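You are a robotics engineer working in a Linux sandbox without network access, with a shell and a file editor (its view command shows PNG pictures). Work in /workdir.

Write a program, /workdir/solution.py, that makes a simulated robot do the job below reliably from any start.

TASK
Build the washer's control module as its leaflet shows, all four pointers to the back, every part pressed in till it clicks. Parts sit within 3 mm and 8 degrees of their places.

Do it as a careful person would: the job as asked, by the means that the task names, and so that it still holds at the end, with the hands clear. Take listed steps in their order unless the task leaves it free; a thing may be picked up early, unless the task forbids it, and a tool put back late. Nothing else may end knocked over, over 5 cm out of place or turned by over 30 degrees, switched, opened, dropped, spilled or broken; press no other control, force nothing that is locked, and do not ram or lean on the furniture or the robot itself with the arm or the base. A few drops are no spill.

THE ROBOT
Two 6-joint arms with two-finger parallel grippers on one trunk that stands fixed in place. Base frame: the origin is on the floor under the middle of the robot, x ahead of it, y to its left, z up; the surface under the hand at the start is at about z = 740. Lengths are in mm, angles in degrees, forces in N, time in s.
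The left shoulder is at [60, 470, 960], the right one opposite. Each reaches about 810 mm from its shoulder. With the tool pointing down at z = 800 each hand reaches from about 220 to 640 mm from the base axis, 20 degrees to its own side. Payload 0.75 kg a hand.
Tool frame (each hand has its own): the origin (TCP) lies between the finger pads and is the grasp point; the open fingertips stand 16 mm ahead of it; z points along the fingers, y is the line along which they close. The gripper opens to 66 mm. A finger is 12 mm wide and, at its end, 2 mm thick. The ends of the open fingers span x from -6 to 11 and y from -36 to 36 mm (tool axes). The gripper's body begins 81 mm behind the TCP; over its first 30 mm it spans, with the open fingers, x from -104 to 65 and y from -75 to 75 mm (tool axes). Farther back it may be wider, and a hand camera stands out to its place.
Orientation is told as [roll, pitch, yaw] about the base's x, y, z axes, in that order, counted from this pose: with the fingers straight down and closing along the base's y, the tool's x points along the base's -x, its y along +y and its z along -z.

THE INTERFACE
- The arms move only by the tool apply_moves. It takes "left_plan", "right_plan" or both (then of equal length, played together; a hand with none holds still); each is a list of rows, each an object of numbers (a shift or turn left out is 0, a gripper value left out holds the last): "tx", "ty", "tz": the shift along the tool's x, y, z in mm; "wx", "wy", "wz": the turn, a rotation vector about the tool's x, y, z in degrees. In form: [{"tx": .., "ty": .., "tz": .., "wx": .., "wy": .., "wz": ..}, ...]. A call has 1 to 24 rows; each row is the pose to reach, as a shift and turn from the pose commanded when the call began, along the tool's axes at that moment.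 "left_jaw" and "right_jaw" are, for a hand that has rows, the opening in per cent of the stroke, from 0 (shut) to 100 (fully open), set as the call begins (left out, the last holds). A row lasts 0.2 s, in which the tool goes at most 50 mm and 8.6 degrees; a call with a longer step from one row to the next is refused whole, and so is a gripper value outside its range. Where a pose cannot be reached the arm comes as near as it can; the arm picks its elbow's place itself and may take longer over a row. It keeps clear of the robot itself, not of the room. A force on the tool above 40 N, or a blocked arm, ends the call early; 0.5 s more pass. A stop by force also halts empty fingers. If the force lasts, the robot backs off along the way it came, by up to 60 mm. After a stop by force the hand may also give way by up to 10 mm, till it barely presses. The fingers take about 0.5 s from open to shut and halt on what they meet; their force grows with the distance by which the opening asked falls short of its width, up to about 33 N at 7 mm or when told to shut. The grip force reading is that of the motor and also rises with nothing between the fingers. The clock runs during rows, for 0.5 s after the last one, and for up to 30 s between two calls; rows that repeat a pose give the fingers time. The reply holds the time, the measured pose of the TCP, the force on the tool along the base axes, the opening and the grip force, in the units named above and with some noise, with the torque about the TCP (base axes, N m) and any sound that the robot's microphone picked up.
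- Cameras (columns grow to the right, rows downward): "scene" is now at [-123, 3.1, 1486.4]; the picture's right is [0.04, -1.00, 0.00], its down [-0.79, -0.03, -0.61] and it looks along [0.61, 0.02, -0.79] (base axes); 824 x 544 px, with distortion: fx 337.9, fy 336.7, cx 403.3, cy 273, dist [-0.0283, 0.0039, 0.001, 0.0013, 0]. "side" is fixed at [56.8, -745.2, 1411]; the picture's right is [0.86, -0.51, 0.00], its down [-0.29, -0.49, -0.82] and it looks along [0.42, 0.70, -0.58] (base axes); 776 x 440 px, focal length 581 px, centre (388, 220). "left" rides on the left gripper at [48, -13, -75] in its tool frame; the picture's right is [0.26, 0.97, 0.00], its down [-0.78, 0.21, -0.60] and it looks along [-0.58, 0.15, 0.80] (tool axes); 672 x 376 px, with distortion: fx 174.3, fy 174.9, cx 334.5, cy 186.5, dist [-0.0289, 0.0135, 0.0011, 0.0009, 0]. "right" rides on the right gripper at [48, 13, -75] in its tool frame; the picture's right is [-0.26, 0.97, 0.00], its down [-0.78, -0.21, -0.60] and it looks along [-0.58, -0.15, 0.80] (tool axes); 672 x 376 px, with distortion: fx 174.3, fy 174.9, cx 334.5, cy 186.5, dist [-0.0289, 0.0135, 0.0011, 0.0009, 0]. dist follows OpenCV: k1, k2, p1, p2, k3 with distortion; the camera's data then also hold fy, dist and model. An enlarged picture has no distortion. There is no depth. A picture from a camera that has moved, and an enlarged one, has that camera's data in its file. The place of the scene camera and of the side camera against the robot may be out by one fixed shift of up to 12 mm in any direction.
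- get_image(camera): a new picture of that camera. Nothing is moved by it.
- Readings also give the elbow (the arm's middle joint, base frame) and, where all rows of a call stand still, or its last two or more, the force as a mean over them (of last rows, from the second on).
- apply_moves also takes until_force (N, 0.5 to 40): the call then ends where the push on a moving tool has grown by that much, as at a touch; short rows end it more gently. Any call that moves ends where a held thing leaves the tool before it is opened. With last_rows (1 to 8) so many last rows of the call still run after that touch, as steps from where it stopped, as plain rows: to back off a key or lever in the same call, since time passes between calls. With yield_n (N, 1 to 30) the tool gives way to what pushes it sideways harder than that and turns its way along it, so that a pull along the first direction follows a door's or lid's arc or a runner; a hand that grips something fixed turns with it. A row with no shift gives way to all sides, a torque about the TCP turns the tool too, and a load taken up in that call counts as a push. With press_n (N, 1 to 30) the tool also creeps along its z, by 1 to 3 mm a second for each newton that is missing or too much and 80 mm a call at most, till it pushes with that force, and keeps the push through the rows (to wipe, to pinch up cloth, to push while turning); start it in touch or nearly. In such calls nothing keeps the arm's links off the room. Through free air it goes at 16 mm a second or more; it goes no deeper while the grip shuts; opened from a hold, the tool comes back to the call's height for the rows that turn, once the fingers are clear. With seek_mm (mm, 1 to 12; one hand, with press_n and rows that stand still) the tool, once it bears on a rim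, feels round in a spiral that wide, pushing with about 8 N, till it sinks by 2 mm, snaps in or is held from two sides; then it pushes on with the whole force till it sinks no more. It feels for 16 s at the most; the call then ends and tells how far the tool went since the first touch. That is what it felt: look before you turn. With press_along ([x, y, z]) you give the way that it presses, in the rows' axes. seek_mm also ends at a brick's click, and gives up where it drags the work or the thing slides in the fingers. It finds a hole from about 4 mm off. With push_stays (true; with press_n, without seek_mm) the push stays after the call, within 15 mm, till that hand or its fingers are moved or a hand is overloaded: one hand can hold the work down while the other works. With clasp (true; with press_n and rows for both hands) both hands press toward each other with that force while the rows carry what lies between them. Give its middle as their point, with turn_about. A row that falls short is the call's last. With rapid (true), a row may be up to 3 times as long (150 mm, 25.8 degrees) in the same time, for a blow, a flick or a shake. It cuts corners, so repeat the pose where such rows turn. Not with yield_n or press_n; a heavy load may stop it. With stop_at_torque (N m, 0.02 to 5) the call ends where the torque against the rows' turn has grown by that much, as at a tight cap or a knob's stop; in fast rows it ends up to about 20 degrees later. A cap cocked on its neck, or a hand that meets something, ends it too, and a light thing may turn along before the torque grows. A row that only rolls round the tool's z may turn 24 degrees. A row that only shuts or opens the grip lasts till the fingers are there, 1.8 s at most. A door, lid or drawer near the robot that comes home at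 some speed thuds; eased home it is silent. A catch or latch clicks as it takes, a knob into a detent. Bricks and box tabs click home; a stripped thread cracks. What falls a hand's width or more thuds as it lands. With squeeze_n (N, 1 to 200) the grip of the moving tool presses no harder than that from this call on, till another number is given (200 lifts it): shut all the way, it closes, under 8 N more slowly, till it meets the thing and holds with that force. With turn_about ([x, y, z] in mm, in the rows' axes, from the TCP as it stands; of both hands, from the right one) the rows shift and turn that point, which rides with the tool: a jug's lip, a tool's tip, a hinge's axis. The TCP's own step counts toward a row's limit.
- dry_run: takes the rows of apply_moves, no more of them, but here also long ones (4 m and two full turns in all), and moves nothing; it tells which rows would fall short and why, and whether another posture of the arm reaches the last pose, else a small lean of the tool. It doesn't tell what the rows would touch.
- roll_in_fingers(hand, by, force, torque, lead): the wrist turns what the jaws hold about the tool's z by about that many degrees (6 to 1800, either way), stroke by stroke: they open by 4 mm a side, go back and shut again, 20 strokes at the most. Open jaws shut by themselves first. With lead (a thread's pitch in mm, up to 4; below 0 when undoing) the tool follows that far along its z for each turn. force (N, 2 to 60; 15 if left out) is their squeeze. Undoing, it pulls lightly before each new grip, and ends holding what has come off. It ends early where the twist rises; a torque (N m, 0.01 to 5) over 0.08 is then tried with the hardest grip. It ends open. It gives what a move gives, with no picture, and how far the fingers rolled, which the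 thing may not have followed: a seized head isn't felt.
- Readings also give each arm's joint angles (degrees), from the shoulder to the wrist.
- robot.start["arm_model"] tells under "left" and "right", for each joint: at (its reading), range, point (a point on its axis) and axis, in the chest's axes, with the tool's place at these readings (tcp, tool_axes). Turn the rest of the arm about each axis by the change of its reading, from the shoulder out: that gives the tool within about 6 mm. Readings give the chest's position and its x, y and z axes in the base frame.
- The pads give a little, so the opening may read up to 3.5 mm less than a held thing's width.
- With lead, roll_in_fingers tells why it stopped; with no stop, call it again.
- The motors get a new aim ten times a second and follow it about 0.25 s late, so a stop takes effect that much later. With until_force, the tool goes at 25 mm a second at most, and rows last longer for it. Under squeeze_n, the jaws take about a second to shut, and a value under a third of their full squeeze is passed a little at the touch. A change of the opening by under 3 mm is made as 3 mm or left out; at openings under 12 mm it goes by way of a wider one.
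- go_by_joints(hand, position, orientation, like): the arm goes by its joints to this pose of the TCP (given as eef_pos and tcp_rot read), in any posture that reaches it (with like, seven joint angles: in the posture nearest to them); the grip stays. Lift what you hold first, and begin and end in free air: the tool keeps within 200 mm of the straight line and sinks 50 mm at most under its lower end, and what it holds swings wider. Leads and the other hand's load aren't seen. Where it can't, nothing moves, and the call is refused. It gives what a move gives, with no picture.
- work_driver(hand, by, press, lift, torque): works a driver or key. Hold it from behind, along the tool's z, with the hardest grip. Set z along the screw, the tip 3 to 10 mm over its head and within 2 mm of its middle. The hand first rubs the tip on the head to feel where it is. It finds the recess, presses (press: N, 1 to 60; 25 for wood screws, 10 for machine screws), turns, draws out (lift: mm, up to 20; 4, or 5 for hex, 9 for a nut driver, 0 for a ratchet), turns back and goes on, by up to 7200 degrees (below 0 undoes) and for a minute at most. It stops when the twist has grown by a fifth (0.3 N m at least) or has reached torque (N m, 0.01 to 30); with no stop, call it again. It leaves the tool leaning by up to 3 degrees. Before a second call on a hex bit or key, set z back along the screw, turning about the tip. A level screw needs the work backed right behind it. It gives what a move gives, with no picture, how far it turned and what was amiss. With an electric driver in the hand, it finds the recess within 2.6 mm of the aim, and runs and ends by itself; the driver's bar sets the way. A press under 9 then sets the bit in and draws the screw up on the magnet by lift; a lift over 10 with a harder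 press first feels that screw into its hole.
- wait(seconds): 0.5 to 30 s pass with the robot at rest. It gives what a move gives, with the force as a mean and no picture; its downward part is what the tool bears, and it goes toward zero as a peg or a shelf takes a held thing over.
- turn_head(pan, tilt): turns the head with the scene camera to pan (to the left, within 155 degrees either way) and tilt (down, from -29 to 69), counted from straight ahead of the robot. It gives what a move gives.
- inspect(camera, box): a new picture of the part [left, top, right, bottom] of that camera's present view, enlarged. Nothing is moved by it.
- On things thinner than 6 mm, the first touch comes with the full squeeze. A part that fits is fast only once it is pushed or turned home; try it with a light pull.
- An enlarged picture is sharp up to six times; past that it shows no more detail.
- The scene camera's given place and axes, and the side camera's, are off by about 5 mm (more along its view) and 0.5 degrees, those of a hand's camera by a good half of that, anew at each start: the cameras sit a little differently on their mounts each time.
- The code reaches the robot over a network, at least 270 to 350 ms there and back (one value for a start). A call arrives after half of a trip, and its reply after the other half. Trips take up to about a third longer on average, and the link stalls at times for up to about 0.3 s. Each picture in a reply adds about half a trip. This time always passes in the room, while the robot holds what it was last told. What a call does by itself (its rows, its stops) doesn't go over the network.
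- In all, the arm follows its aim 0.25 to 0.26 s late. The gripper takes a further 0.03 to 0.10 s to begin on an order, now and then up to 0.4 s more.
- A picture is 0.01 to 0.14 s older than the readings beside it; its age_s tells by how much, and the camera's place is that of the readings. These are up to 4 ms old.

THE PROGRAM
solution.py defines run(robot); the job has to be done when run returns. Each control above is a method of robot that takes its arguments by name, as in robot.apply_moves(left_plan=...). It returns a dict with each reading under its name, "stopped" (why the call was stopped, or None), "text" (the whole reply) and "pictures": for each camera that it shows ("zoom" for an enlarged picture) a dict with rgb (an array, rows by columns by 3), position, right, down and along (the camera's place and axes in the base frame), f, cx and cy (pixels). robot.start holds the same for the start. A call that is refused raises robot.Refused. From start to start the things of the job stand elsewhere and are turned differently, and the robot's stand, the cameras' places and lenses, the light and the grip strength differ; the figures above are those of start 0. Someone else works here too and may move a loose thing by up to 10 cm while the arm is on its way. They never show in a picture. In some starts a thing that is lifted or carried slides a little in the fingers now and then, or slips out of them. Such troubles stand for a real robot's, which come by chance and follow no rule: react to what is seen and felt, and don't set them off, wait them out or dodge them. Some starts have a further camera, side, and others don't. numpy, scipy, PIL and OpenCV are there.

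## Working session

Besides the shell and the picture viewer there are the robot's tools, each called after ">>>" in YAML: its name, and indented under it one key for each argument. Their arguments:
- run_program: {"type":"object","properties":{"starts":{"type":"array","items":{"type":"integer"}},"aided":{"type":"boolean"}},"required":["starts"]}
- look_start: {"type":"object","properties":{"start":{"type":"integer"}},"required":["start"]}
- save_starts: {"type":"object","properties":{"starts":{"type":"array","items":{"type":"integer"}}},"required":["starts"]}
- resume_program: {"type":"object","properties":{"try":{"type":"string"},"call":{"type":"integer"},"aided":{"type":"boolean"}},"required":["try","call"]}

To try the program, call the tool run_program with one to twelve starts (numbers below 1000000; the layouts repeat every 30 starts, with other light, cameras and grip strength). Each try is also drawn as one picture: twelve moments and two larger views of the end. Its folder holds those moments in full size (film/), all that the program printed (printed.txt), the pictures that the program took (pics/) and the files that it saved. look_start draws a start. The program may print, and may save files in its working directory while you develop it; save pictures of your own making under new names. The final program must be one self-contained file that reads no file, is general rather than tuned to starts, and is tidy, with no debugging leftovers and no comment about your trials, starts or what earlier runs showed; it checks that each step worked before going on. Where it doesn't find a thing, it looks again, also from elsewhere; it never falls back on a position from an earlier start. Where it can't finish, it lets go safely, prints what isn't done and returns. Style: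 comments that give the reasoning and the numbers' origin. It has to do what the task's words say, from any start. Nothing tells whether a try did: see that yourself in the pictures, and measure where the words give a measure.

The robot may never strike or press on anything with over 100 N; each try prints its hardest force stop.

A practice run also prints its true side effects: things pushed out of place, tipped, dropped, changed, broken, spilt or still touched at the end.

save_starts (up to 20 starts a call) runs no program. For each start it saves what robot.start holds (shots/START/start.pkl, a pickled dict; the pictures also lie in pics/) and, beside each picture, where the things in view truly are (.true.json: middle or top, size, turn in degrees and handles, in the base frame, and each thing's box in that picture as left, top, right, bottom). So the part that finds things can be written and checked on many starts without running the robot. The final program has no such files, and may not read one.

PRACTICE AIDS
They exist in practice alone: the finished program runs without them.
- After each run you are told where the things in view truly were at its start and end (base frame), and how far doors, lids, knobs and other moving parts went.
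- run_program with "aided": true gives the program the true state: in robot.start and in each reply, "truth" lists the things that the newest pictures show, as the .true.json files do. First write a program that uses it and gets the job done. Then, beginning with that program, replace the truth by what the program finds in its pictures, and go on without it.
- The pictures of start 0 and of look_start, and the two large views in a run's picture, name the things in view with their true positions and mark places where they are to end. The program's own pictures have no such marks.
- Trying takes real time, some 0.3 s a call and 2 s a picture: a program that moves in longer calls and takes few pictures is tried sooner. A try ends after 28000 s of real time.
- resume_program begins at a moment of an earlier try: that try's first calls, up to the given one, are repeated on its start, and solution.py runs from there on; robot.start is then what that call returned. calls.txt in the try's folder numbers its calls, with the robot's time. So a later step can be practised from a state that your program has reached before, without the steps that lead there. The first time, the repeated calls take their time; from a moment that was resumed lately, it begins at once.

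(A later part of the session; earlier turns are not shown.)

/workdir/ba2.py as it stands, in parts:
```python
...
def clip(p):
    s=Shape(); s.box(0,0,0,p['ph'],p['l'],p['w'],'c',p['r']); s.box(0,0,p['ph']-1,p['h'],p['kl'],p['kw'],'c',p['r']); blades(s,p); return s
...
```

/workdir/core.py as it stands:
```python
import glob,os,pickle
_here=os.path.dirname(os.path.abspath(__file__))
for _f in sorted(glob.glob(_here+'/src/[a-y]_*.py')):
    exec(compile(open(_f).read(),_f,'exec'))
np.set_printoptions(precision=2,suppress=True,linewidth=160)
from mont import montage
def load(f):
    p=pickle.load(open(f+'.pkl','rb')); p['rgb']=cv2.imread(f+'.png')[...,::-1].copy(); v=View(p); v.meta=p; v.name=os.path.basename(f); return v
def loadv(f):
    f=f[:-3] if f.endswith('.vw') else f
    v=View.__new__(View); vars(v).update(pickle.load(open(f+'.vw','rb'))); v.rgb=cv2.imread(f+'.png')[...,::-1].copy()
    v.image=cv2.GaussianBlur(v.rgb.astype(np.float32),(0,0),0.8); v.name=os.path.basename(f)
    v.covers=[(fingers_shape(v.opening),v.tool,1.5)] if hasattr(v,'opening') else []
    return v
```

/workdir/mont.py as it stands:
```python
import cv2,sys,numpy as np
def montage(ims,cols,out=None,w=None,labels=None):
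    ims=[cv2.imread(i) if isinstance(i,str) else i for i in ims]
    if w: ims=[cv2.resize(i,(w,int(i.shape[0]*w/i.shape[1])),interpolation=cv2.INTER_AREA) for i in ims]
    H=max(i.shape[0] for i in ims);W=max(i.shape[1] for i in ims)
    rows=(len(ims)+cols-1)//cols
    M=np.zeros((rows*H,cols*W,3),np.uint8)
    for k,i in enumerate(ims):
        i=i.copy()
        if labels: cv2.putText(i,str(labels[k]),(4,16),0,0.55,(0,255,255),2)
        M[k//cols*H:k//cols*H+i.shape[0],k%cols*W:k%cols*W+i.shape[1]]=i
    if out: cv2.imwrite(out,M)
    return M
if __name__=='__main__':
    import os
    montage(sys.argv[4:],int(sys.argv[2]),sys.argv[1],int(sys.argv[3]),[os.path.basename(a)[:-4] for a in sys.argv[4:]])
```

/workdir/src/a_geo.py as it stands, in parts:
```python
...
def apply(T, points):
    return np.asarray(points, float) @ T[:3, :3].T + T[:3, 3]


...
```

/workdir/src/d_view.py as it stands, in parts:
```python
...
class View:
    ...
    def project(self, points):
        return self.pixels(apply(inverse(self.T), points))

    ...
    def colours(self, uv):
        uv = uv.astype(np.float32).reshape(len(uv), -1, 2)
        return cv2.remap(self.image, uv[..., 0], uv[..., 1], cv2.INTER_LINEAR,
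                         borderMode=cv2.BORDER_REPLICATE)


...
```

>>> run_program:
  starts: [1,2,3,4,5,6,7,8]

```text
start 1: the program ran to its end; ended at 171 s after 63 calls; force stops 0; side effects: none; picture: runs/013_start1/film.png
truly, at the start (base frame, mm): nylon clip middle [415.0, 32.0, 758.0], turned 15.0 degrees; nylon clip middle [579.0, -147.0, 758.0], turned 138.0 degrees; main circuit board middle [656.0, 300.0, 773.0], turned -90.0 degrees; knob circuit board middle [656.0, -160.0, 772.0], turned -90.0 degrees; black relay middle [437.0, 120.0, 759.0], turned -160.0 degrees; blue relay middle [529.0, 460.0, 748.0], turned 168.0 degrees; blue relay middle [586.0, 331.0, 759.0], turned -124.0 degrees; black relay middle [516.0, 299.0, 759.0], turned -159.0 degrees; jumper plug middle [499.0, 32.0, 757.0], turned -114.0 degrees; plug-in fuse middle [492.0, 368.0, 756.0], turned 13.0 degrees; cycle dial middle [441.0, -254.0, 760.0], turned -134.0 degrees; option knob middle [498.0, 99.0, 760.0], turned 88.0 degrees; option knob middle [502.0, 173.0, 760.0], turned -143.0 degrees; option knob middle [531.0, -71.0, 760.0], turned -179.0 degrees; display module middle [458.0, 176.0, 761.0], turned 171.0 degrees; green key middle [458.0, -193.0, 757.0], turned -115.0 degrees
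truly, at the end (base frame, mm): nylon clip middle [415.0, 32.0, 758.0], turned 15.0 degrees; nylon clip middle [579.0, -147.0, 758.0], turned 138.0 degrees; main circuit board middle [656.0, 300.0, 773.0], turned -90.0 degrees; knob circuit board middle [656.0, -160.0, 772.0], turned -90.0 degrees; black relay middle [437.0, 120.0, 759.0], turned -160.0 degrees; blue relay middle [586.0, 331.0, 759.0], turned -124.0 degrees; black relay middle [516.0, 299.0, 759.0], turned -159.0 degrees; jumper plug middle [499.0, 32.0, 757.0], turned -114.0 degrees; plug-in fuse middle [492.0, 368.0, 756.0], turned 13.0 degrees; cycle dial middle [441.0, -254.0, 760.0], turned -134.0 degrees; option knob middle [498.0, 99.0, 760.0], turned 88.0 degrees; option knob middle [502.0, 173.0, 760.0], turned -143.0 degrees; option knob middle [531.0, -71.0, 760.0], turned -179.0 degrees; display module middle [458.0, 176.0, 761.0], turned 171.0 degrees; green key middle [458.0, -193.0, 757.0], turned -115.0 degrees; yellow key middle [462.0, -77.0, 757.0], turned 0.0 degrees
tray [629.72  59.02 744.96   0.21  -0.11  -0.49] 0.9374900654092101
left 8 [0.3 0.2 0.8 0.2 0.6 0.2 0.7 0.4]
True [ 0.53 -0.18  0.12  0.03  1.77  0.3 ] [-1.54 -1.11 -0.43 -0.01  0.08 -0.01]
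right 8 [0.8 0.5 1.  0.2 0.8 0.2 0.9 0.3]
True [ 0.6   0.09 -0.64 -3.77 -0.46 -1.75] [-2.49  2.84  1.94  0.12  0.01 -0.03]

start 2: the program crashed; ended at 7 s after 4 calls; force stops 0; side effects: none; picture: runs/013_start2/film.png
truly, at the start (base frame, mm): nylon clip middle [321.0, -22.0, 758.0], turned 52.0 degrees; nylon clip middle [358.0, -49.0, 758.0], turned 144.0 degrees; main circuit board middle [556.0, 300.0, 773.0], turned -90.0 degrees; knob circuit board middle [556.0, -160.0, 772.0], turned -90.0 degrees; black relay middle [365.0, 266.0, 759.0], turned -163.0 degrees; blue relay middle [325.0, 352.0, 759.0], turned 13.0 degrees; blue relay middle [339.0, 27.0, 759.0], turned -41.0 degrees; black relay middle [373.0, 217.0, 759.0], turned 123.0 degrees; jumper plug middle [410.0, 26.0, 757.0], turned 57.0 degrees; plug-in fuse middle [486.0, 191.0, 756.0], turned -159.0 degrees; cycle dial middle [482.0, -240.0, 760.0], turned 37.0 degrees; option knob middle [324.0, -187.0, 760.0], turned -10.0 degrees; option knob middle [500.0, -86.0, 760.0], turned 51.0 degrees; option knob middle [476.0, -145.0, 760.0], turned -14.0 degrees; display module middle [436.0, 391.0, 761.0], turned -108.0 degrees; green key middle [419.0, 153.0, 757.0], turned 36.0 degrees
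truly, at the end (base frame, mm): nylon clip middle [321.0, -22.0, 758.0], turned 52.0 degrees; nylon clip middle [358.0, -49.0, 758.0], turned 144.0 degrees; main circuit board middle [556.0, 300.0, 773.0], turned -90.0 degrees; knob circuit board middle [556.0, -160.0, 772.0], turned -90.0 degrees; black relay middle [365.0, 266.0, 759.0], turned -163.0 degrees; blue relay middle [325.0, 352.0, 759.0], turned 13.0 degrees; blue relay middle [339.0, 27.0, 759.0], turned -41.0 degrees; black relay middle [373.0, 217.0, 759.0], turned 123.0 degrees; jumper plug middle [410.0, 26.0, 757.0], turned 57.0 degrees; plug-in fuse middle [486.0, 191.0, 756.0], turned -159.0 degrees; cycle dial middle [482.0, -240.0, 760.0], turned 37.0 degrees; option knob middle [324.0, -187.0, 760.0], turned -10.0 degrees; option knob middle [500.0, -86.0, 760.0], turned 51.0 degrees; option knob middle [476.0, -145.0, 760.0], turned -14.0 degrees; display module middle [436.0, 391.0, 761.0], turned -108.0 degrees; green key middle [419.0, 153.0, 757.0], turned 36.0 degrees
Traceback (most recent call last):
  File "solution.py", line 1073, in run
    arms,tray,view=setup(robot)
                   ~~~~~^^^^^^^
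  File "solution.py", line 1062, in setup
    view=mosaic(robot,pic,apply(tray,rectangle(-55,0,0,480,900)))
                          ~~~~~^^^^^^^^^^^^^^^^^^^^^^^^^^^^^^^^^
  File "solution.py", line 53, in apply
    return np.asarray(points, float) @ T[:3, :3].T + T[:3, 3]
                                       ~^^^^^^^^
TypeError: 'NoneType' object is not subscriptable

start 3: the program ran to its end; ended at 177 s after 64 calls; force stops 0; side effects: none; picture: runs/013_start3/film.png
truly, at the start (base frame, mm): nylon clip middle [307.0, 176.0, 758.0], turned 177.0 degrees; nylon clip middle [354.0, 36.0, 758.0], turned 36.0 degrees; main circuit board middle [556.0, 400.0, 773.0], turned -90.0 degrees; knob circuit board middle [556.0, -60.0, 772.0], turned -90.0 degrees; black relay middle [312.0, 18.0, 759.0], turned -6.0 degrees; blue relay middle [321.0, 250.0, 759.0], turned -21.0 degrees; blue relay middle [314.0, 375.0, 759.0], turned 68.0 degrees; black relay middle [636.0, 417.0, 750.0], turned -91.0 degrees; jumper plug middle [354.0, 77.0, 757.0], turned -94.0 degrees; plug-in fuse middle [406.0, 429.0, 765.0], turned 100.0 degrees; cycle dial middle [312.0, 105.0, 760.0], turned 84.0 degrees; option knob middle [359.0, 305.0, 760.0], turned 105.0 degrees; option knob middle [308.0, -92.0, 760.0], turned 88.0 degrees; option knob middle [385.0, 131.0, 760.0], turned -165.0 degrees; display module middle [420.0, 258.0, 761.0], turned 31.0 degrees; green key middle [348.0, -165.0, 757.0], turned -71.0 degrees
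truly, at the end (base frame, mm): nylon clip middle [307.0, 176.0, 758.0], turned 177.0 degrees; nylon clip middle [354.0, 36.0, 758.0], turned 36.0 degrees; main circuit board middle [556.0, 400.0, 773.0], turned -90.0 degrees; knob circuit board middle [556.0, -60.0, 772.0], turned -90.0 degrees; black relay middle [312.0, 18.0, 759.0], turned -6.0 degrees; blue relay middle [321.0, 250.0, 759.0], turned -21.0 degrees; blue relay middle [314.0, 375.0, 759.0], turned 68.0 degrees; black relay middle [636.0, 417.0, 750.0], turned -91.0 degrees; jumper plug middle [354.0, 77.0, 757.0], turned -94.0 degrees; plug-in fuse middle [406.0, 429.0, 765.0], turned 100.0 degrees; cycle dial middle [312.0, 105.0, 760.0], turned 84.0 degrees; option knob middle [359.0, 305.0, 760.0], turned 105.0 degrees; option knob middle [308.0, -92.0, 760.0], turned 88.0 degrees; option knob middle [385.0, 131.0, 760.0], turned -165.0 degrees; display module middle [420.0, 258.0, 761.0], turned 31.0 degrees; green key middle [348.0, -165.0, 757.0], turned -71.0 degrees
tray [524.73 169.76 751.39   0.27  -0.23   0.06] 0.920763745414368
left 8 [0.2 0.3 0.6 0.2 0.1 0.2 0.9 0.2]
True [ 1.28  0.04  0.09 -4.49  0.73  0.8 ] [ 0.4  -3.44 -1.92 -0.09  0.14 -0.01]
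right 8 [0.5 0.4 1.  0.3 0.2 0.5 0.5 0.5]
True [-0.61 -0.2   0.5   1.97  0.35  1.02] [-1.96 -2.1  -2.12 -0.01  0.21  0.02]

start 4: the program ran to its end; ended at 170 s after 62 calls; force stops 0; side effects: none; picture: runs/013_start4/film.png
truly, at the start (base frame, mm): nylon clip middle [381.0, -311.0, 758.0], turned 158.0 degrees; nylon clip middle [330.0, -231.0, 758.0], turned -167.0 degrees; main circuit board middle [556.0, 200.0, 773.0], turned -90.0 degrees; knob circuit board middle [556.0, -260.0, 772.0], turned -90.0 degrees; black relay middle [376.0, 70.0, 759.0], turned -95.0 degrees; blue relay middle [505.0, 300.0, 759.0], turned 104.0 degrees; blue relay middle [421.0, 57.0, 759.0], turned 1.0 degrees; black relay middle [355.0, 151.0, 759.0], turned -97.0 degrees; jumper plug middle [309.0, 142.0, 757.0], turned 23.0 degrees; plug-in fuse middle [447.0, 354.0, 745.0], turned 66.0 degrees; cycle dial middle [406.0, -136.0, 760.0], turned 118.0 degrees; option knob middle [450.0, -242.0, 760.0], turned 104.0 degrees; option knob middle [321.0, -372.0, 760.0], turned -72.0 degrees; option knob middle [428.0, -360.0, 760.0], turned -74.0 degrees; display module middle [312.0, 34.0, 761.0], turned -17.0 degrees; green key middle [384.0, -206.0, 757.0], turned -48.0 degrees
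truly, at the end (base frame, mm): nylon clip middle [381.0, -311.0, 758.0], turned 158.0 degrees; nylon clip middle [330.0, -231.0, 758.0], turned -167.0 degrees; main circuit board middle [556.0, 200.0, 773.0], turned -90.0 degrees; knob circuit board middle [556.0, -260.0, 772.0], turned -90.0 degrees; black relay middle [376.0, 70.0, 759.0], turned -95.0 degrees; blue relay middle [505.0, 300.0, 759.0], turned 104.0 degrees; blue relay middle [421.0, 57.0, 759.0], turned 1.0 degrees; black relay middle [355.0, 151.0, 759.0], turned -97.0 degrees; jumper plug middle [309.0, 142.0, 757.0], turned 23.0 degrees; cycle dial middle [406.0, -136.0, 760.0], turned 118.0 degrees; option knob middle [450.0, -242.0, 760.0], turned 104.0 degrees; option knob middle [321.0, -372.0, 760.0], turned -72.0 degrees; option knob middle [428.0, -360.0, 760.0], turned -74.0 degrees; display module middle [312.0, 34.0, 761.0], turned -17.0 degrees; green key middle [384.0, -206.0, 757.0], turned -48.0 degrees; yellow key middle [329.0, -298.0, 757.0], turned -57.0 degrees
tray [524.7  -23.45 739.86   0.19   0.12   0.32] 0.9274833403590799
left 8 [0.2 0.4 0.7 0.3 2.  0.3 0.3 0.2]
True [ 0.17  0.07 -0.04 -1.17  3.2   0.36] [-3.18  2.02  4.32 -0.15 -0.13 -0.01]
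right 8 [0.4 0.3 1.1 0.2 0.6 0.5 0.6 0.4]
True [-0.75 -0.12 -0.46  3.38  1.95 -1.66] [-2.94 -4.05 -2.82 -0.09 -0.03 -0.03]

start 5: the program ran to its end; ended at 174 s after 63 calls; force stops 0; side effects: none; picture: runs/013_start5/film.png
truly, at the start (base frame, mm): nylon clip middle [488.0, 63.0, 758.0], turned -56.0 degrees; nylon clip middle [589.0, -137.0, 758.0], turned -3.0 degrees; main circuit board middle [656.0, 350.0, 773.0], turned -90.0 degrees; knob circuit board middle [656.0, -110.0, 772.0], turned -90.0 degrees; black relay middle [439.0, 13.0, 759.0], turned 30.0 degrees; blue relay middle [591.0, 278.0, 759.0], turned 31.0 degrees; blue relay middle [413.0, 339.0, 759.0], turned -60.0 degrees; black relay middle [587.0, 363.0, 759.0], turned -113.0 degrees; jumper plug middle [516.0, 120.0, 757.0], turned -45.0 degrees; plug-in fuse middle [452.0, 378.0, 756.0], turned 48.0 degrees; cycle dial middle [429.0, -111.0, 760.0], turned 159.0 degrees; option knob middle [413.0, 126.0, 760.0], turned 60.0 degrees; option knob middle [470.0, -41.0, 760.0], turned -105.0 degrees; option knob middle [465.0, 108.0, 760.0], turned -152.0 degrees; display module middle [426.0, 417.0, 761.0], turned 179.0 degrees; green key middle [424.0, -164.0, 757.0], turned 147.0 degrees
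truly, at the end (base frame, mm): nylon clip middle [488.0, 63.0, 758.0], turned -56.0 degrees; nylon clip middle [589.0, -137.0, 758.0], turned -3.0 degrees; main circuit board middle [656.0, 350.0, 773.0], turned -90.0 degrees; knob circuit board middle [656.0, -110.0, 772.0], turned -90.0 degrees; black relay middle [439.0, 13.0, 759.0], turned 30.0 degrees; blue relay middle [591.0, 278.0, 759.0], turned 31.0 degrees; blue relay middle [413.0, 339.0, 759.0], turned -60.0 degrees; black relay middle [587.0, 363.0, 759.0], turned -113.0 degrees; jumper plug middle [516.0, 120.0, 757.0], turned -45.0 degrees; plug-in fuse middle [452.0, 378.0, 756.0], turned 48.0 degrees; cycle dial middle [429.0, -111.0, 760.0], turned 159.0 degrees; option knob middle [413.0, 126.0, 760.0], turned 60.0 degrees; option knob middle [470.0, -41.0, 760.0], turned -105.0 degrees; option knob middle [465.0, 108.0, 760.0], turned -152.0 degrees; display module middle [426.0, 417.0, 761.0], turned 179.0 degrees; green key middle [424.0, -164.0, 757.0], turned 147.0 degrees
tray [622.55 117.49 747.83   0.14  -0.14  -0.09] 0.933495009260333
left 8 [0.3 0.3 1.1 0.2 0.6 0.4 0.9 0.2]
True [ 0.55 -0.22  0.01 -1.65  2.59 -0.72] [-1.91 -2.69  2.38  0.1   0.04  0.01]
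right 8 [0.5 0.5 0.7 0.8 0.2 0.8 0.3 0.4]
True [ 0.92  0.5  -0.7  -3.47 -2.9  -4.54] [-0.76 -1.63  1.85 -0.01  0.23 -0.05]

start 6: the program ran to its end; ended at 169 s after 63 calls; force stops 0; side effects: none; picture: runs/013_start6/film.png
truly, at the start (base frame, mm): nylon clip middle [374.0, 64.0, 758.0], turned 92.0 degrees; nylon clip middle [660.0, -128.0, 747.0], turned -61.0 degrees; main circuit board middle [556.0, 300.0, 773.0], turned -90.0 degrees; knob circuit board middle [556.0, -160.0, 772.0], turned -90.0 degrees; black relay middle [619.0, 137.0, 759.0], turned -112.0 degrees; blue relay middle [363.0, 197.0, 759.0], turned -166.0 degrees; blue relay middle [342.0, 380.0, 759.0], turned 85.0 degrees; black relay middle [319.0, 342.0, 759.0], turned -87.0 degrees; jumper plug middle [427.0, 275.0, 757.0], turned 69.0 degrees; plug-in fuse middle [374.0, 371.0, 756.0], turned -31.0 degrees; cycle dial middle [349.0, -235.0, 760.0], turned -105.0 degrees; option knob middle [359.0, 16.0, 760.0], turned -27.0 degrees; option knob middle [345.0, -101.0, 760.0], turned 97.0 degrees; option knob middle [362.0, -42.0, 760.0], turned 62.0 degrees; display module middle [412.0, 176.0, 761.0], turned 1.0 degrees; green key middle [614.0, -199.0, 757.0], turned -158.0 degrees
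truly, at the end (base frame, mm): nylon clip middle [374.0, 64.0, 758.0], turned 92.0 degrees; nylon clip middle [660.0, -128.0, 747.0], turned -61.0 degrees; main circuit board middle [556.0, 300.0, 773.0], turned -90.0 degrees; knob circuit board middle [556.0, -160.0, 772.0], turned -90.0 degrees; black relay middle [619.0, 137.0, 759.0], turned -112.0 degrees; blue relay middle [363.0, 197.0, 759.0], turned -166.0 degrees; blue relay middle [342.0, 380.0, 759.0], turned 85.0 degrees; black relay middle [319.0, 342.0, 759.0], turned -87.0 degrees; jumper plug middle [427.0, 275.0, 757.0], turned 69.0 degrees; plug-in fuse middle [374.0, 371.0, 756.0], turned -31.0 degrees; cycle dial middle [349.0, -235.0, 760.0], turned -105.0 degrees; option knob middle [359.0, 16.0, 760.0], turned -27.0 degrees; option knob middle [345.0, -101.0, 760.0], turned 97.0 degrees; option knob middle [362.0, -42.0, 760.0], turned 62.0 degrees; display module middle [412.0, 176.0, 761.0], turned 1.0 degrees; green key middle [614.0, -199.0, 757.0], turned -158.0 degrees
tray [522.4   74.46 740.54   0.22   0.2    0.17] 0.9329055371590479
left 8 [0.3 0.1 0.6 0.  0.4 0.2 0.7 0.2]
True [-0.09 -0.32 -0.29 -0.08 -0.39  1.39] [ 2.94 -1.52 -1.21 -0.18 -0.14 -0.02]
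right 8 [0.6 0.3 0.4 0.5 1.9 0.7 0.5 1. ]
True [ 0.58 -0.23  0.57 -1.16 -0.48  0.13] [ 3.03 -1.94 -1.11 -0.17  0.25  0.  ]

start 7: the program ran to its end; ended at 173 s after 63 calls; force stops 0; side effects: none; picture: runs/013_start7/film.png
truly, at the start (base frame, mm): nylon clip middle [410.0, -160.0, 758.0], turned -45.0 degrees; nylon clip middle [364.0, -276.0, 758.0], turned 105.0 degrees; main circuit board middle [606.0, 200.0, 773.0], turned -90.0 degrees; knob circuit board middle [606.0, -260.0, 772.0], turned -90.0 degrees; black relay middle [359.0, 133.0, 759.0], turned 66.0 degrees; blue relay middle [441.0, -5.0, 759.0], turned 56.0 degrees; blue relay middle [533.0, 108.0, 759.0], turned 76.0 degrees; black relay middle [377.0, 166.0, 759.0], turned 9.0 degrees; jumper plug middle [364.0, 213.0, 757.0], turned -40.0 degrees; plug-in fuse middle [443.0, -162.0, 756.0], turned 143.0 degrees; cycle dial middle [498.0, -236.0, 760.0], turned -165.0 degrees; option knob middle [449.0, -104.0, 760.0], turned 80.0 degrees; option knob middle [392.0, -8.0, 760.0], turned -8.0 degrees; option knob middle [394.0, -233.0, 760.0], turned -160.0 degrees; display module middle [685.0, 166.0, 754.0], turned 110.0 degrees; green key middle [395.0, -55.0, 757.0], turned -45.0 degrees
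truly, at the end (base frame, mm): nylon clip middle [410.0, -160.0, 758.0], turned -45.0 degrees; nylon clip middle [364.0, -276.0, 758.0], turned 105.0 degrees; main circuit board middle [606.0, 200.0, 773.0], turned -90.0 degrees; knob circuit board middle [606.0, -260.0, 772.0], turned -90.0 degrees; black relay middle [359.0, 133.0, 759.0], turned 66.0 degrees; blue relay middle [441.0, -5.0, 759.0], turned 56.0 degrees; blue relay middle [533.0, 108.0, 759.0], turned 76.0 degrees; black relay middle [377.0, 166.0, 759.0], turned 9.0 degrees; jumper plug middle [364.0, 213.0, 757.0], turned -40.0 degrees; plug-in fuse middle [443.0, -162.0, 756.0], turned 143.0 degrees; cycle dial middle [498.0, -236.0, 760.0], turned -165.0 degrees; option knob middle [449.0, -104.0, 760.0], turned 80.0 degrees; option knob middle [392.0, -8.0, 760.0], turned -8.0 degrees; option knob middle [394.0, -233.0, 760.0], turned -160.0 degrees; display module middle [685.0, 166.0, 754.0], turned 110.0 degrees; green key middle [395.0, -55.0, 757.0], turned -45.0 degrees
tray [570.27 -26.24 739.2    0.53   0.11   0.12] 0.9354132708971236
left 8 [0.4 0.4 0.8 0.6 0.7 0.6 0.7 0.2]
True [-0.72 -0.12  0.61  1.47 -1.51  1.81] [-3.06 -0.29  0.06 -0.33 -0.23 -0.03]
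right 8 [0.6 0.2 1.3 0.4 0.4 0.4 0.6 0.4]
True [-1.22 -0.09 -0.15  4.41  0.62  1.81] [-1.86 -0.21 -2.95 -0.09 -0.09  0.03]

start 8: the program ran to its end; ended at 167 s after 62 calls; force stops 0; side effects: none; picture: runs/013_start8/film.png
truly, at the start (base frame, mm): nylon clip middle [353.0, 99.0, 758.0], turned 14.0 degrees; nylon clip middle [342.0, -5.0, 758.0], turned -156.0 degrees; main circuit board middle [556.0, 300.0, 773.0], turned -90.0 degrees; knob circuit board middle [556.0, -160.0, 772.0], turned -90.0 degrees; black relay middle [413.0, 414.0, 759.0], turned 60.0 degrees; blue relay middle [355.0, 395.0, 759.0], turned 64.0 degrees; blue relay middle [417.0, 351.0, 759.0], turned 50.0 degrees; black relay middle [463.0, 304.0, 759.0], turned -91.0 degrees; jumper plug middle [357.0, 340.0, 757.0], turned -20.0 degrees; plug-in fuse middle [412.0, 18.0, 756.0], turned 73.0 degrees; cycle dial middle [363.0, -110.0, 760.0], turned 88.0 degrees; option knob middle [322.0, -244.0, 760.0], turned 70.0 degrees; option knob middle [369.0, -248.0, 760.0], turned 172.0 degrees; option knob middle [496.0, -93.0, 760.0], turned 99.0 degrees; display module middle [613.0, 380.0, 761.0], turned -6.0 degrees; green key middle [427.0, -209.0, 757.0], turned -76.0 degrees
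truly, at the end (base frame, mm): nylon clip middle [353.0, 99.0, 758.0], turned 14.0 degrees; nylon clip middle [342.0, -5.0, 758.0], turned -156.0 degrees; main circuit board middle [556.0, 300.0, 773.0], turned -90.0 degrees; knob circuit board middle [556.0, -160.0, 772.0], turned -90.0 degrees; black relay middle [413.0, 414.0, 759.0], turned 60.0 degrees; blue relay middle [355.0, 395.0, 759.0], turned 64.0 degrees; blue relay middle [417.0, 351.0, 759.0], turned 50.0 degrees; black relay middle [463.0, 304.0, 759.0], turned -91.0 degrees; jumper plug middle [357.0, 340.0, 757.0], turned -20.0 degrees; plug-in fuse middle [412.0, 18.0, 756.0], turned 73.0 degrees; cycle dial middle [363.0, -110.0, 760.0], turned 88.0 degrees; option knob middle [322.0, -244.0, 760.0], turned 70.0 degrees; option knob middle [369.0, -248.0, 760.0], turned 172.0 degrees; option knob middle [496.0, -93.0, 760.0], turned 99.0 degrees; display module middle [613.0, 380.0, 761.0], turned -6.0 degrees; green key middle [427.0, -209.0, 757.0], turned -76.0 degrees
tray [519.2   79.05 749.3    0.49   0.37   0.2 ] 0.9196456973004047
left 8 [0.4 0.3 0.5 0.2 1.7 0.3 0.9 0.5]
True [-0.58 -0.39 -0.13  1.44 -0.84 -5.72] [-1.65  1.12 -1.77 -0.04 -0.04  0.05]
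right 8 [0.7 0.3 1.3 0.4 2.5 0.6 0.8 0.7]
True [ 0.4  -0.34  0.05 -0.73  0.66  2.16] [-1.36  0.34  0.39 -0.15 -0.04  0.03]
```

```bash
cd /workdir; ls runs/013_start2/pics; python mont.py tmp/o.png 2 900 runs/013_start2/pics/00[45]_scene.png runs/013_start{1,3,4,5,6,7,8}/scene.png
```

```text
000_left.json
000_left.png
000_right.json
000_right.png
000_scene.json
000_scene.png
000_side.json
000_side.png
005_scene.json
005_scene.png
```

View /workdir/tmp/o.png

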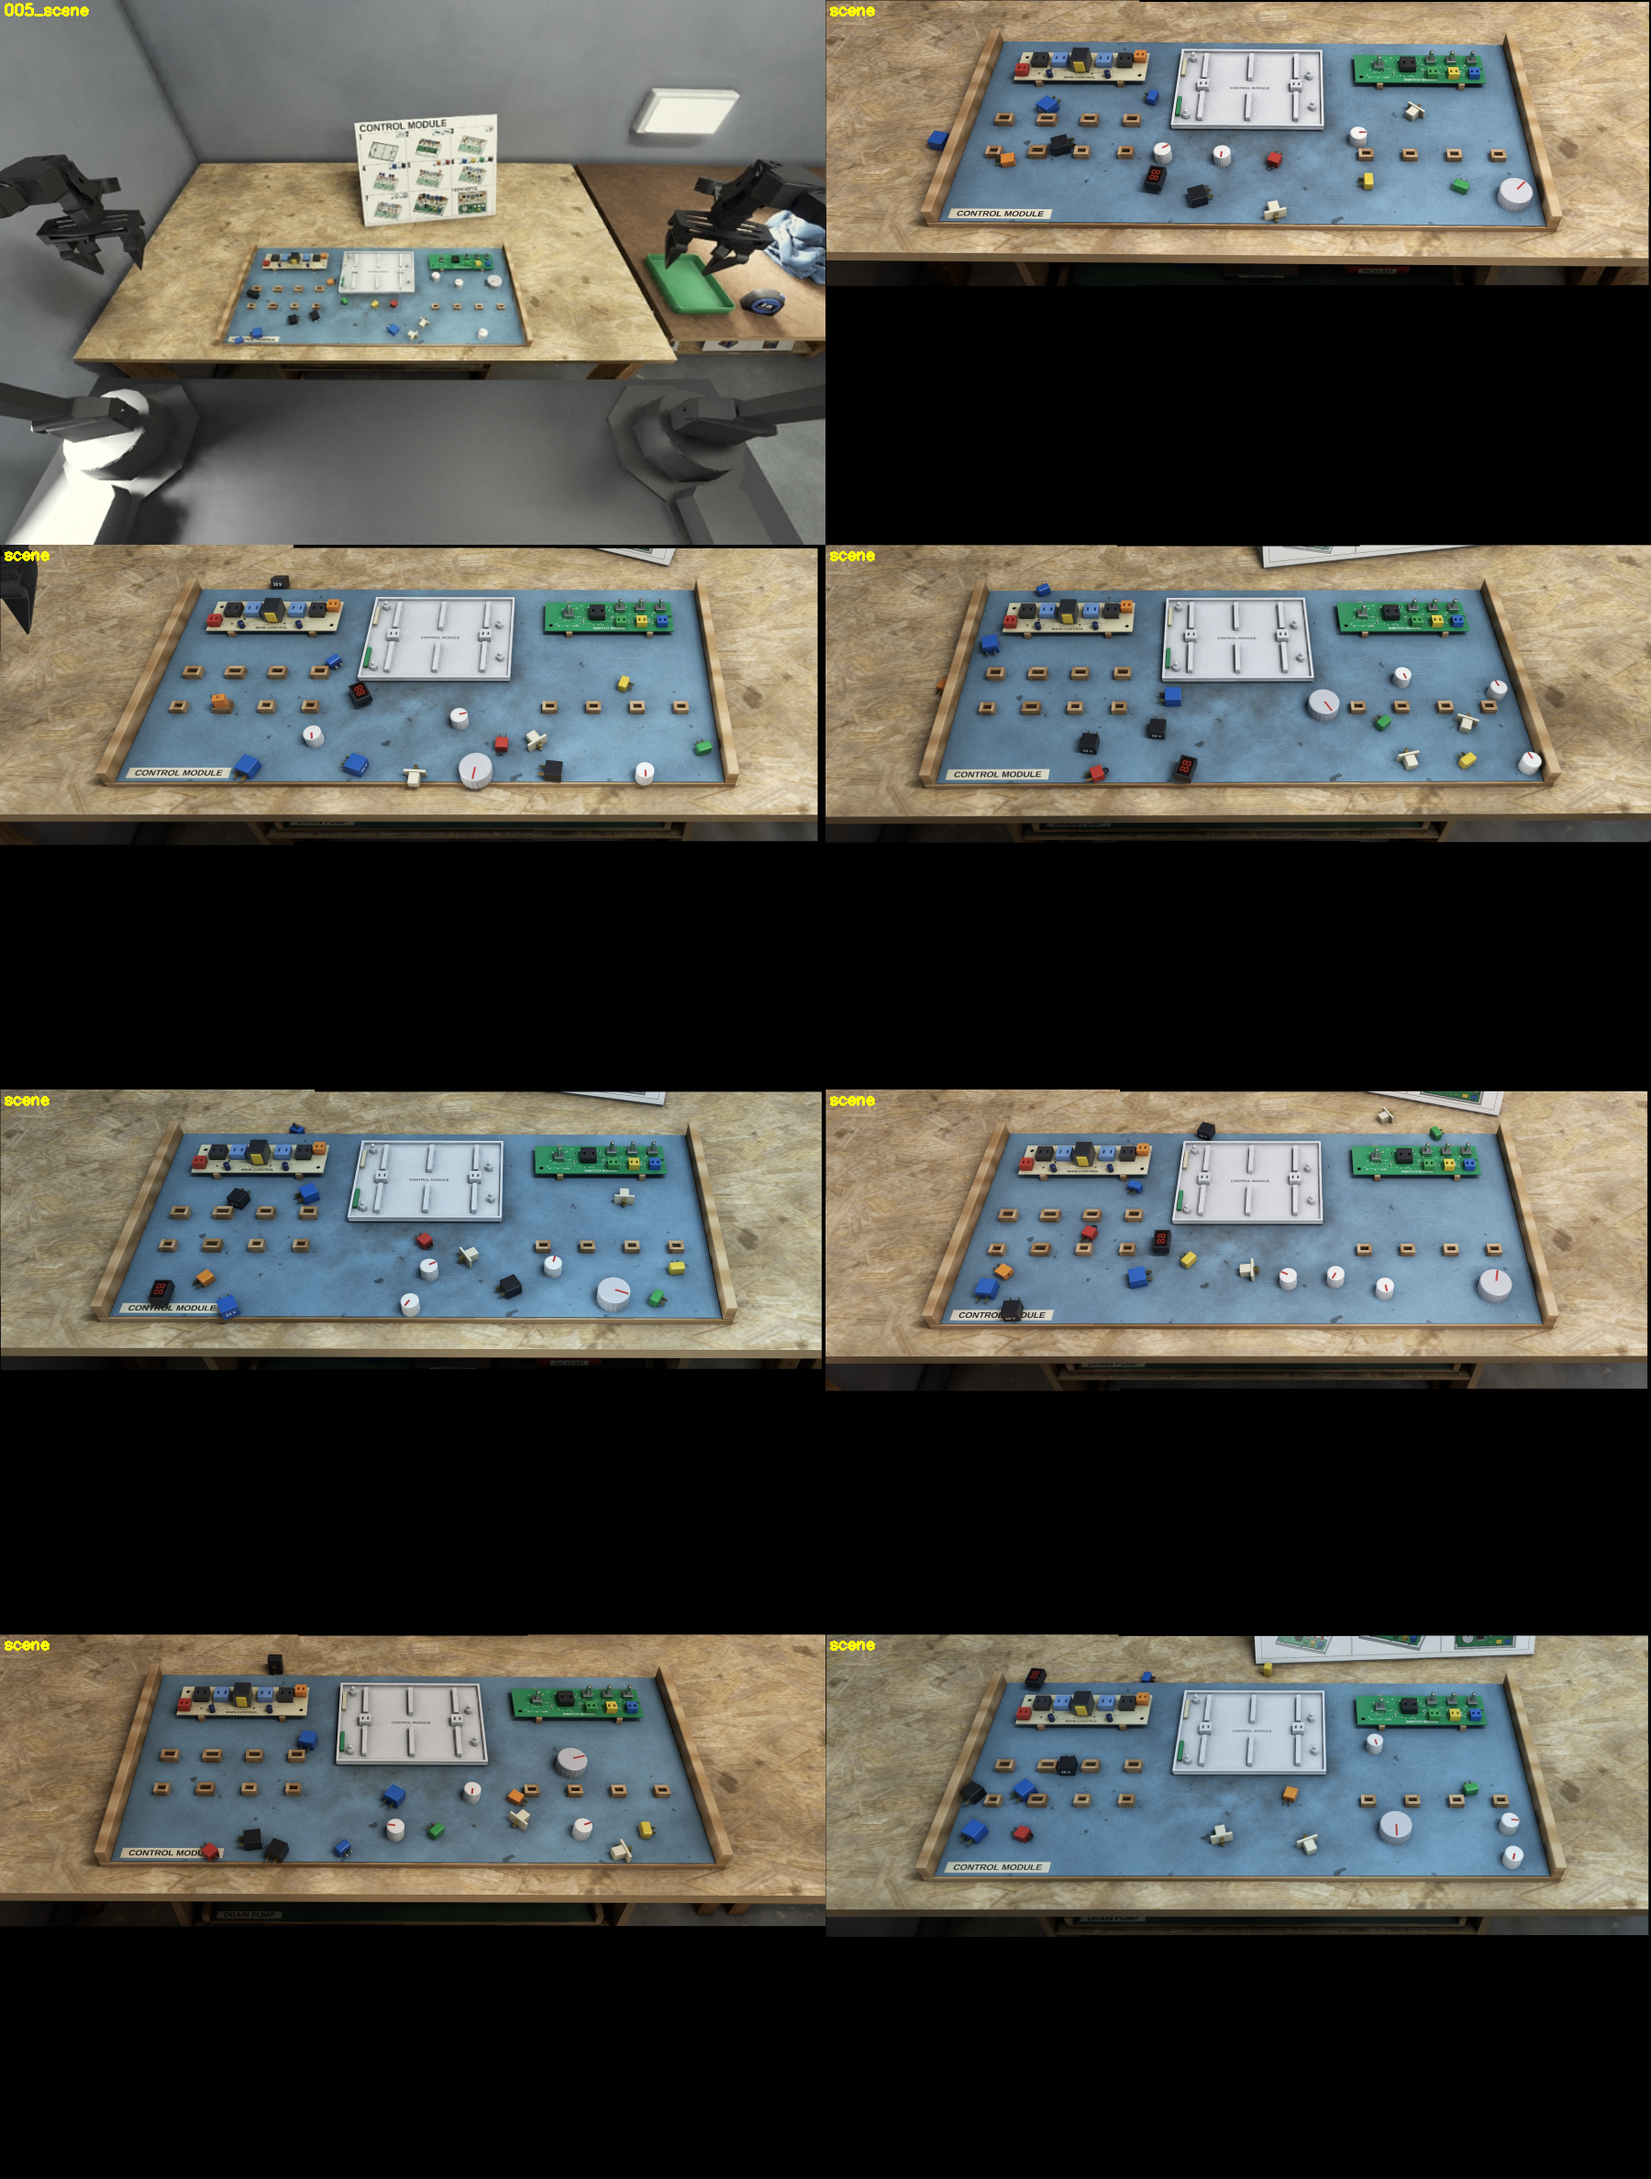

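```bash
cd /workdir && cat > truth.py <<'EOF'
import json,glob,numpy as np
def truth(n):
    out={}
    for f in sorted(glob.glob(f'/workdir/shots/{n}/pics/*.true.json')):
        d=json.load(open(f))
        for t in (d if isinstance(d,list) else d.get('things',[])):
            out[(t['name'],tuple(t.get('middle',t.get('top'))))]=t
    return list(out.values())
EOF
head -c 500 shots/0/pics/*scene.true.json; echo; python - <<'EOF'
from truth import *
for n in range(20):
    T=truth(n); mb=[t for t in T if t['name'].startswith('main')][0]['middle']; o=np.array([mb[0]-36,mb[1]-230])
    s=''
    for t in T:
        p=np.array(t['middle']); r=p[:2]-o; d=min(np.hypot(p[0]-60,p[1]-470),np.hypot(p[0]-60,p[1]+470))
        if 'board' not in t['name'] and (d>610 or r[0]>90 or abs(r[1])>350 or r[0]<-212): s+=f" | {t['name'][:9]} {r.round()} z{p[2]:.0f} d{d:.0f}"
    print(n,len(T),o,s)
EOF
```

```text
{"time_s": 0.0, "things": [{"name": "nylon clip", "centre": [368.0, -73.0, 758.0], "size": [14.0, 26.0, 24.0], "yaw": 99.0, "tilt": 94, "foot_top_z": [750.0, 766.0], "box": [438, 291, 449, 302]}, {"name": "nylon clip", "centre": [350.0, -167.0, 758.0], "size": [14.0, 26.0, 24.0], "yaw": -19.0, "tilt": 94, "foot_top_z": [750.0, 766.0], "box": [474, 299, 486, 308]}, {"name": "main circuit board", "centre": [556.0, 200.0, 773.0], "size": [176.0, 54.0, 24.0], "yaw": -90.0, "tilt": 0, "foot_top_z": [Traceback (most recent call last):
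  File "<stdin>", line 3, in <module>
  File "/workdir/truth.py", line 7, in truth
    out[(t['name'],tuple(t.get('middle',t.get('top'))))]=t
                   ~~~~~^^^^^^^^^^^^^^^^^^^^^^^^^^^^^^
TypeError: 'NoneType' object is not iterable
```

```bash
cd /workdir && sed -i "s/t.get('middle',t.get('top'))/t['centre']/" truth.py && python - <<'EOF'
from truth import *
for n in range(20):
    T=truth(n); mb=[t for t in T if t['name'].startswith('main')][0]['centre']; o=np.array([mb[0]-36,mb[1]-230])
    s=''
    for t in T:
        p=np.array(t['centre']); r=p[:2]-o; d=min(np.hypot(p[0]-60,p[1]-470),np.hypot(p[0]-60,p[1]+470))
        if 'board' not in t['name'] and (d>610 or r[0]>90 or abs(r[1])>350 or r[0]<-212 or t['tilt'] not in(0,90,94,93)): s+=f" | {t['name'][:9]} {r.round()} z{p[2]:.0f} t{t['tilt']} d{d:.0f}"
    print(n,len(T),o,s)
EOF
python - <<'EOF'
import sys; sys.path.insert(0,'/workdir')
from core import *
im=cv2.imread('runs/013_start2/pics/005_scene.png')[...,::-1]
print(im[322,450],im[300,330],im[280,380],im[200,300],im[100,400],im[450,400])
EOF
```

```text
0 16 [520. -30.]  | black rel [119. 262.] z750 t61 d626 | green key [ 114. -130.] z748 t53 d652
1 16 [620.  70.]  | nylon cli [ -41. -217.] z758 t94 d611 | blue rela [-91. 390.] z748 t90 d469 | jumper pl [-121.  -38.] z757 t90 d620 | option kn [ -89. -141.] z760 t0 d617
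2 16 [520.  70.] 
3 16 [520. 170.]  | nylon cli [-213.    6.] z758 t98 d384 | black rel [116. 247.] z750 t61 d578
4 16 [520. -30.]  | plug-in f [-73. 384.] z745 t90 d404
5 16 [620. 120.]  | nylon cli [ -31. -257.] z758 t94 d625
6 16 [520.  70.]  | nylon cli [ 140. -198.] z747 t94 d691 | black rel [99. 67.] z759 t90 d651 | green key [  94. -269.] z757 t90 d617
7 16 [570. -30.]  | display m [115. 196.] z754 t90 d695
8 16 [520.  70.]  | display m [ 93. 310.] z761 t0 d560
9 16 [520.  20.]  | nylon cli [-213. -217.] z758 t98 d368
10 16 [520. -80.]  | blue rela [-97. 199.] z761 t101 d505 | display m [134. 168.] z754 t90 d706
11 16 [520.  20.]  | blue rela [102. 288.] z759 t90 d585 | option kn [  91. -274.] z760 t0 d592 | display m [-213.  174.] z761 t0 d370
12 16 [570.  70.]  | display m [116. 136.] z750 t90 d679 | green key [  85. -278.] z757 t90 d650
13 16 [520.  70.]  | nylon cli [ 120. -152.] z751 t117 d698 | blue rela [-214.  210.] z759 t90 d311 | option kn [112. 146.] z749 t0 d626
14 16 [520.  70.]  | black rel [113.  47.] z753 t74 d673 | black rel [125. 225.] z748 t90 d611 | jumper pl [121. 313.] z747 t90 d587 | option kn [  96. -165.] z760 t0 d671
15 16 [520.  70.]  | blue rela [ 94. 220.] z759 t90 d583 | option kn [  94. -236.] z760 t0 d632
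16 16 [520. -30.]  | plug-in f [93. 89.] z756 t90 d689
17 16 [520.  70.] 
18 16 [520.  70.]  | nylon cli [  92. -289.] z758 t94 d606 | black rel [147. 271.] z748 t90 d621 | blue rela [117.  43.] z750 t90 d679 | plug-in f [ 99. 248.] z756 t90 d579 | display m [132. 187.] z750 t90 d629
19 16 [520.  70.]  | black rel [128.  32.] z754 t180 d694 | blue rela [125. 294.] z750 t90 d595
[143 177 187] [115 150 159] [215 218 206] [165 142  99] [117 120 121] [96 98 96]
```

```bash
cd /workdir && cat >> truth.py <<'EOF'
def rel(n):
    T=truth(n%30); mb=[t for t in T if t['name'].startswith('main')][0]['centre']; o=np.array([mb[0]-36,mb[1]-230,751.])
    return [(t['name'],np.array(t['centre'])-o,t['yaw'],t['tilt']) for t in T if 'board' not in t['name']]
EOF
cat > tmp/col.py <<'EOF'
import sys; sys.path.insert(0,'/workdir')
from core import *; from truth import *
crops=[]
for n,f in [(0,'runs/010_start0/scene')]+[(n,f'runs/013_start{n}/scene') for n in(1,3,4,5,6,7,8)]:
    v=loadv(f); tray=v.tray
    pts=apply(tray,[(x,y,6.2) for x in(-30,-15,15,30) for y in(-35,-25,25,35)])
    white=np.median(v.colours(v.project(pts)).reshape(-1,3),0)
    pts=apply(tray,[(x,y,0) for x in range(-200,-130,10) for y in range(-300,300,20)])
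    mat=np.median(v.colours(v.project(pts)).reshape(-1,3),0)
    print(n,'white',white,'mat',mat/white,v.rgb.shape,v.f)
    row=[]
    for name,p,yaw,tilt in sorted(rel(n),key=lambda t:t[0]):
        u,w=v.project(apply(tray,p)).round().astype(int)
        c=v.rgb[max(w-45,0):w+45,u-45:u+45].astype(float)/white*200
        c=np.pad(c,((90-c.shape[0],0),(0,0),(0,0)))
        row.append(cv2.resize(c.clip(0,255).astype(np.uint8)[...,::-1],(135,135),interpolation=cv2.INTER_CUBIC))
    crops+=row[:14]
montage(crops,14,'tmp/o.png')
EOF
python tmp/col.py
```

```text
0 white [189.55 201.74 207.36] mat [0.48 0.61 0.7 ] (723, 2130, 3) 1992.1
1 white [221.56 222.19 224.65] mat [0.5  0.63 0.72] (756, 2169, 3) 2048.9
3 white [210.67 215.79 219.65] mat [0.51 0.64 0.73] (849, 2320, 3) 2019.6
4 white [209.21 214.67 220.05] mat [0.49 0.62 0.71] (844, 2333, 3) 2048.5
5 white [189.12 206.9  218.95] mat [0.49 0.64 0.74] (741, 2164, 3) 2045.3
6 white [213.54 214.9  218.9 ] mat [0.54 0.67 0.77] (848, 2313, 3) 2007.5
7 white [189.08 185.89 182.48] mat [0.49 0.61 0.7 ] (810, 2282, 3) 2064.4
8 white [189.92 205.43 218.2 ] mat [0.5  0.64 0.74] (856, 2328, 3) 2040.8
```

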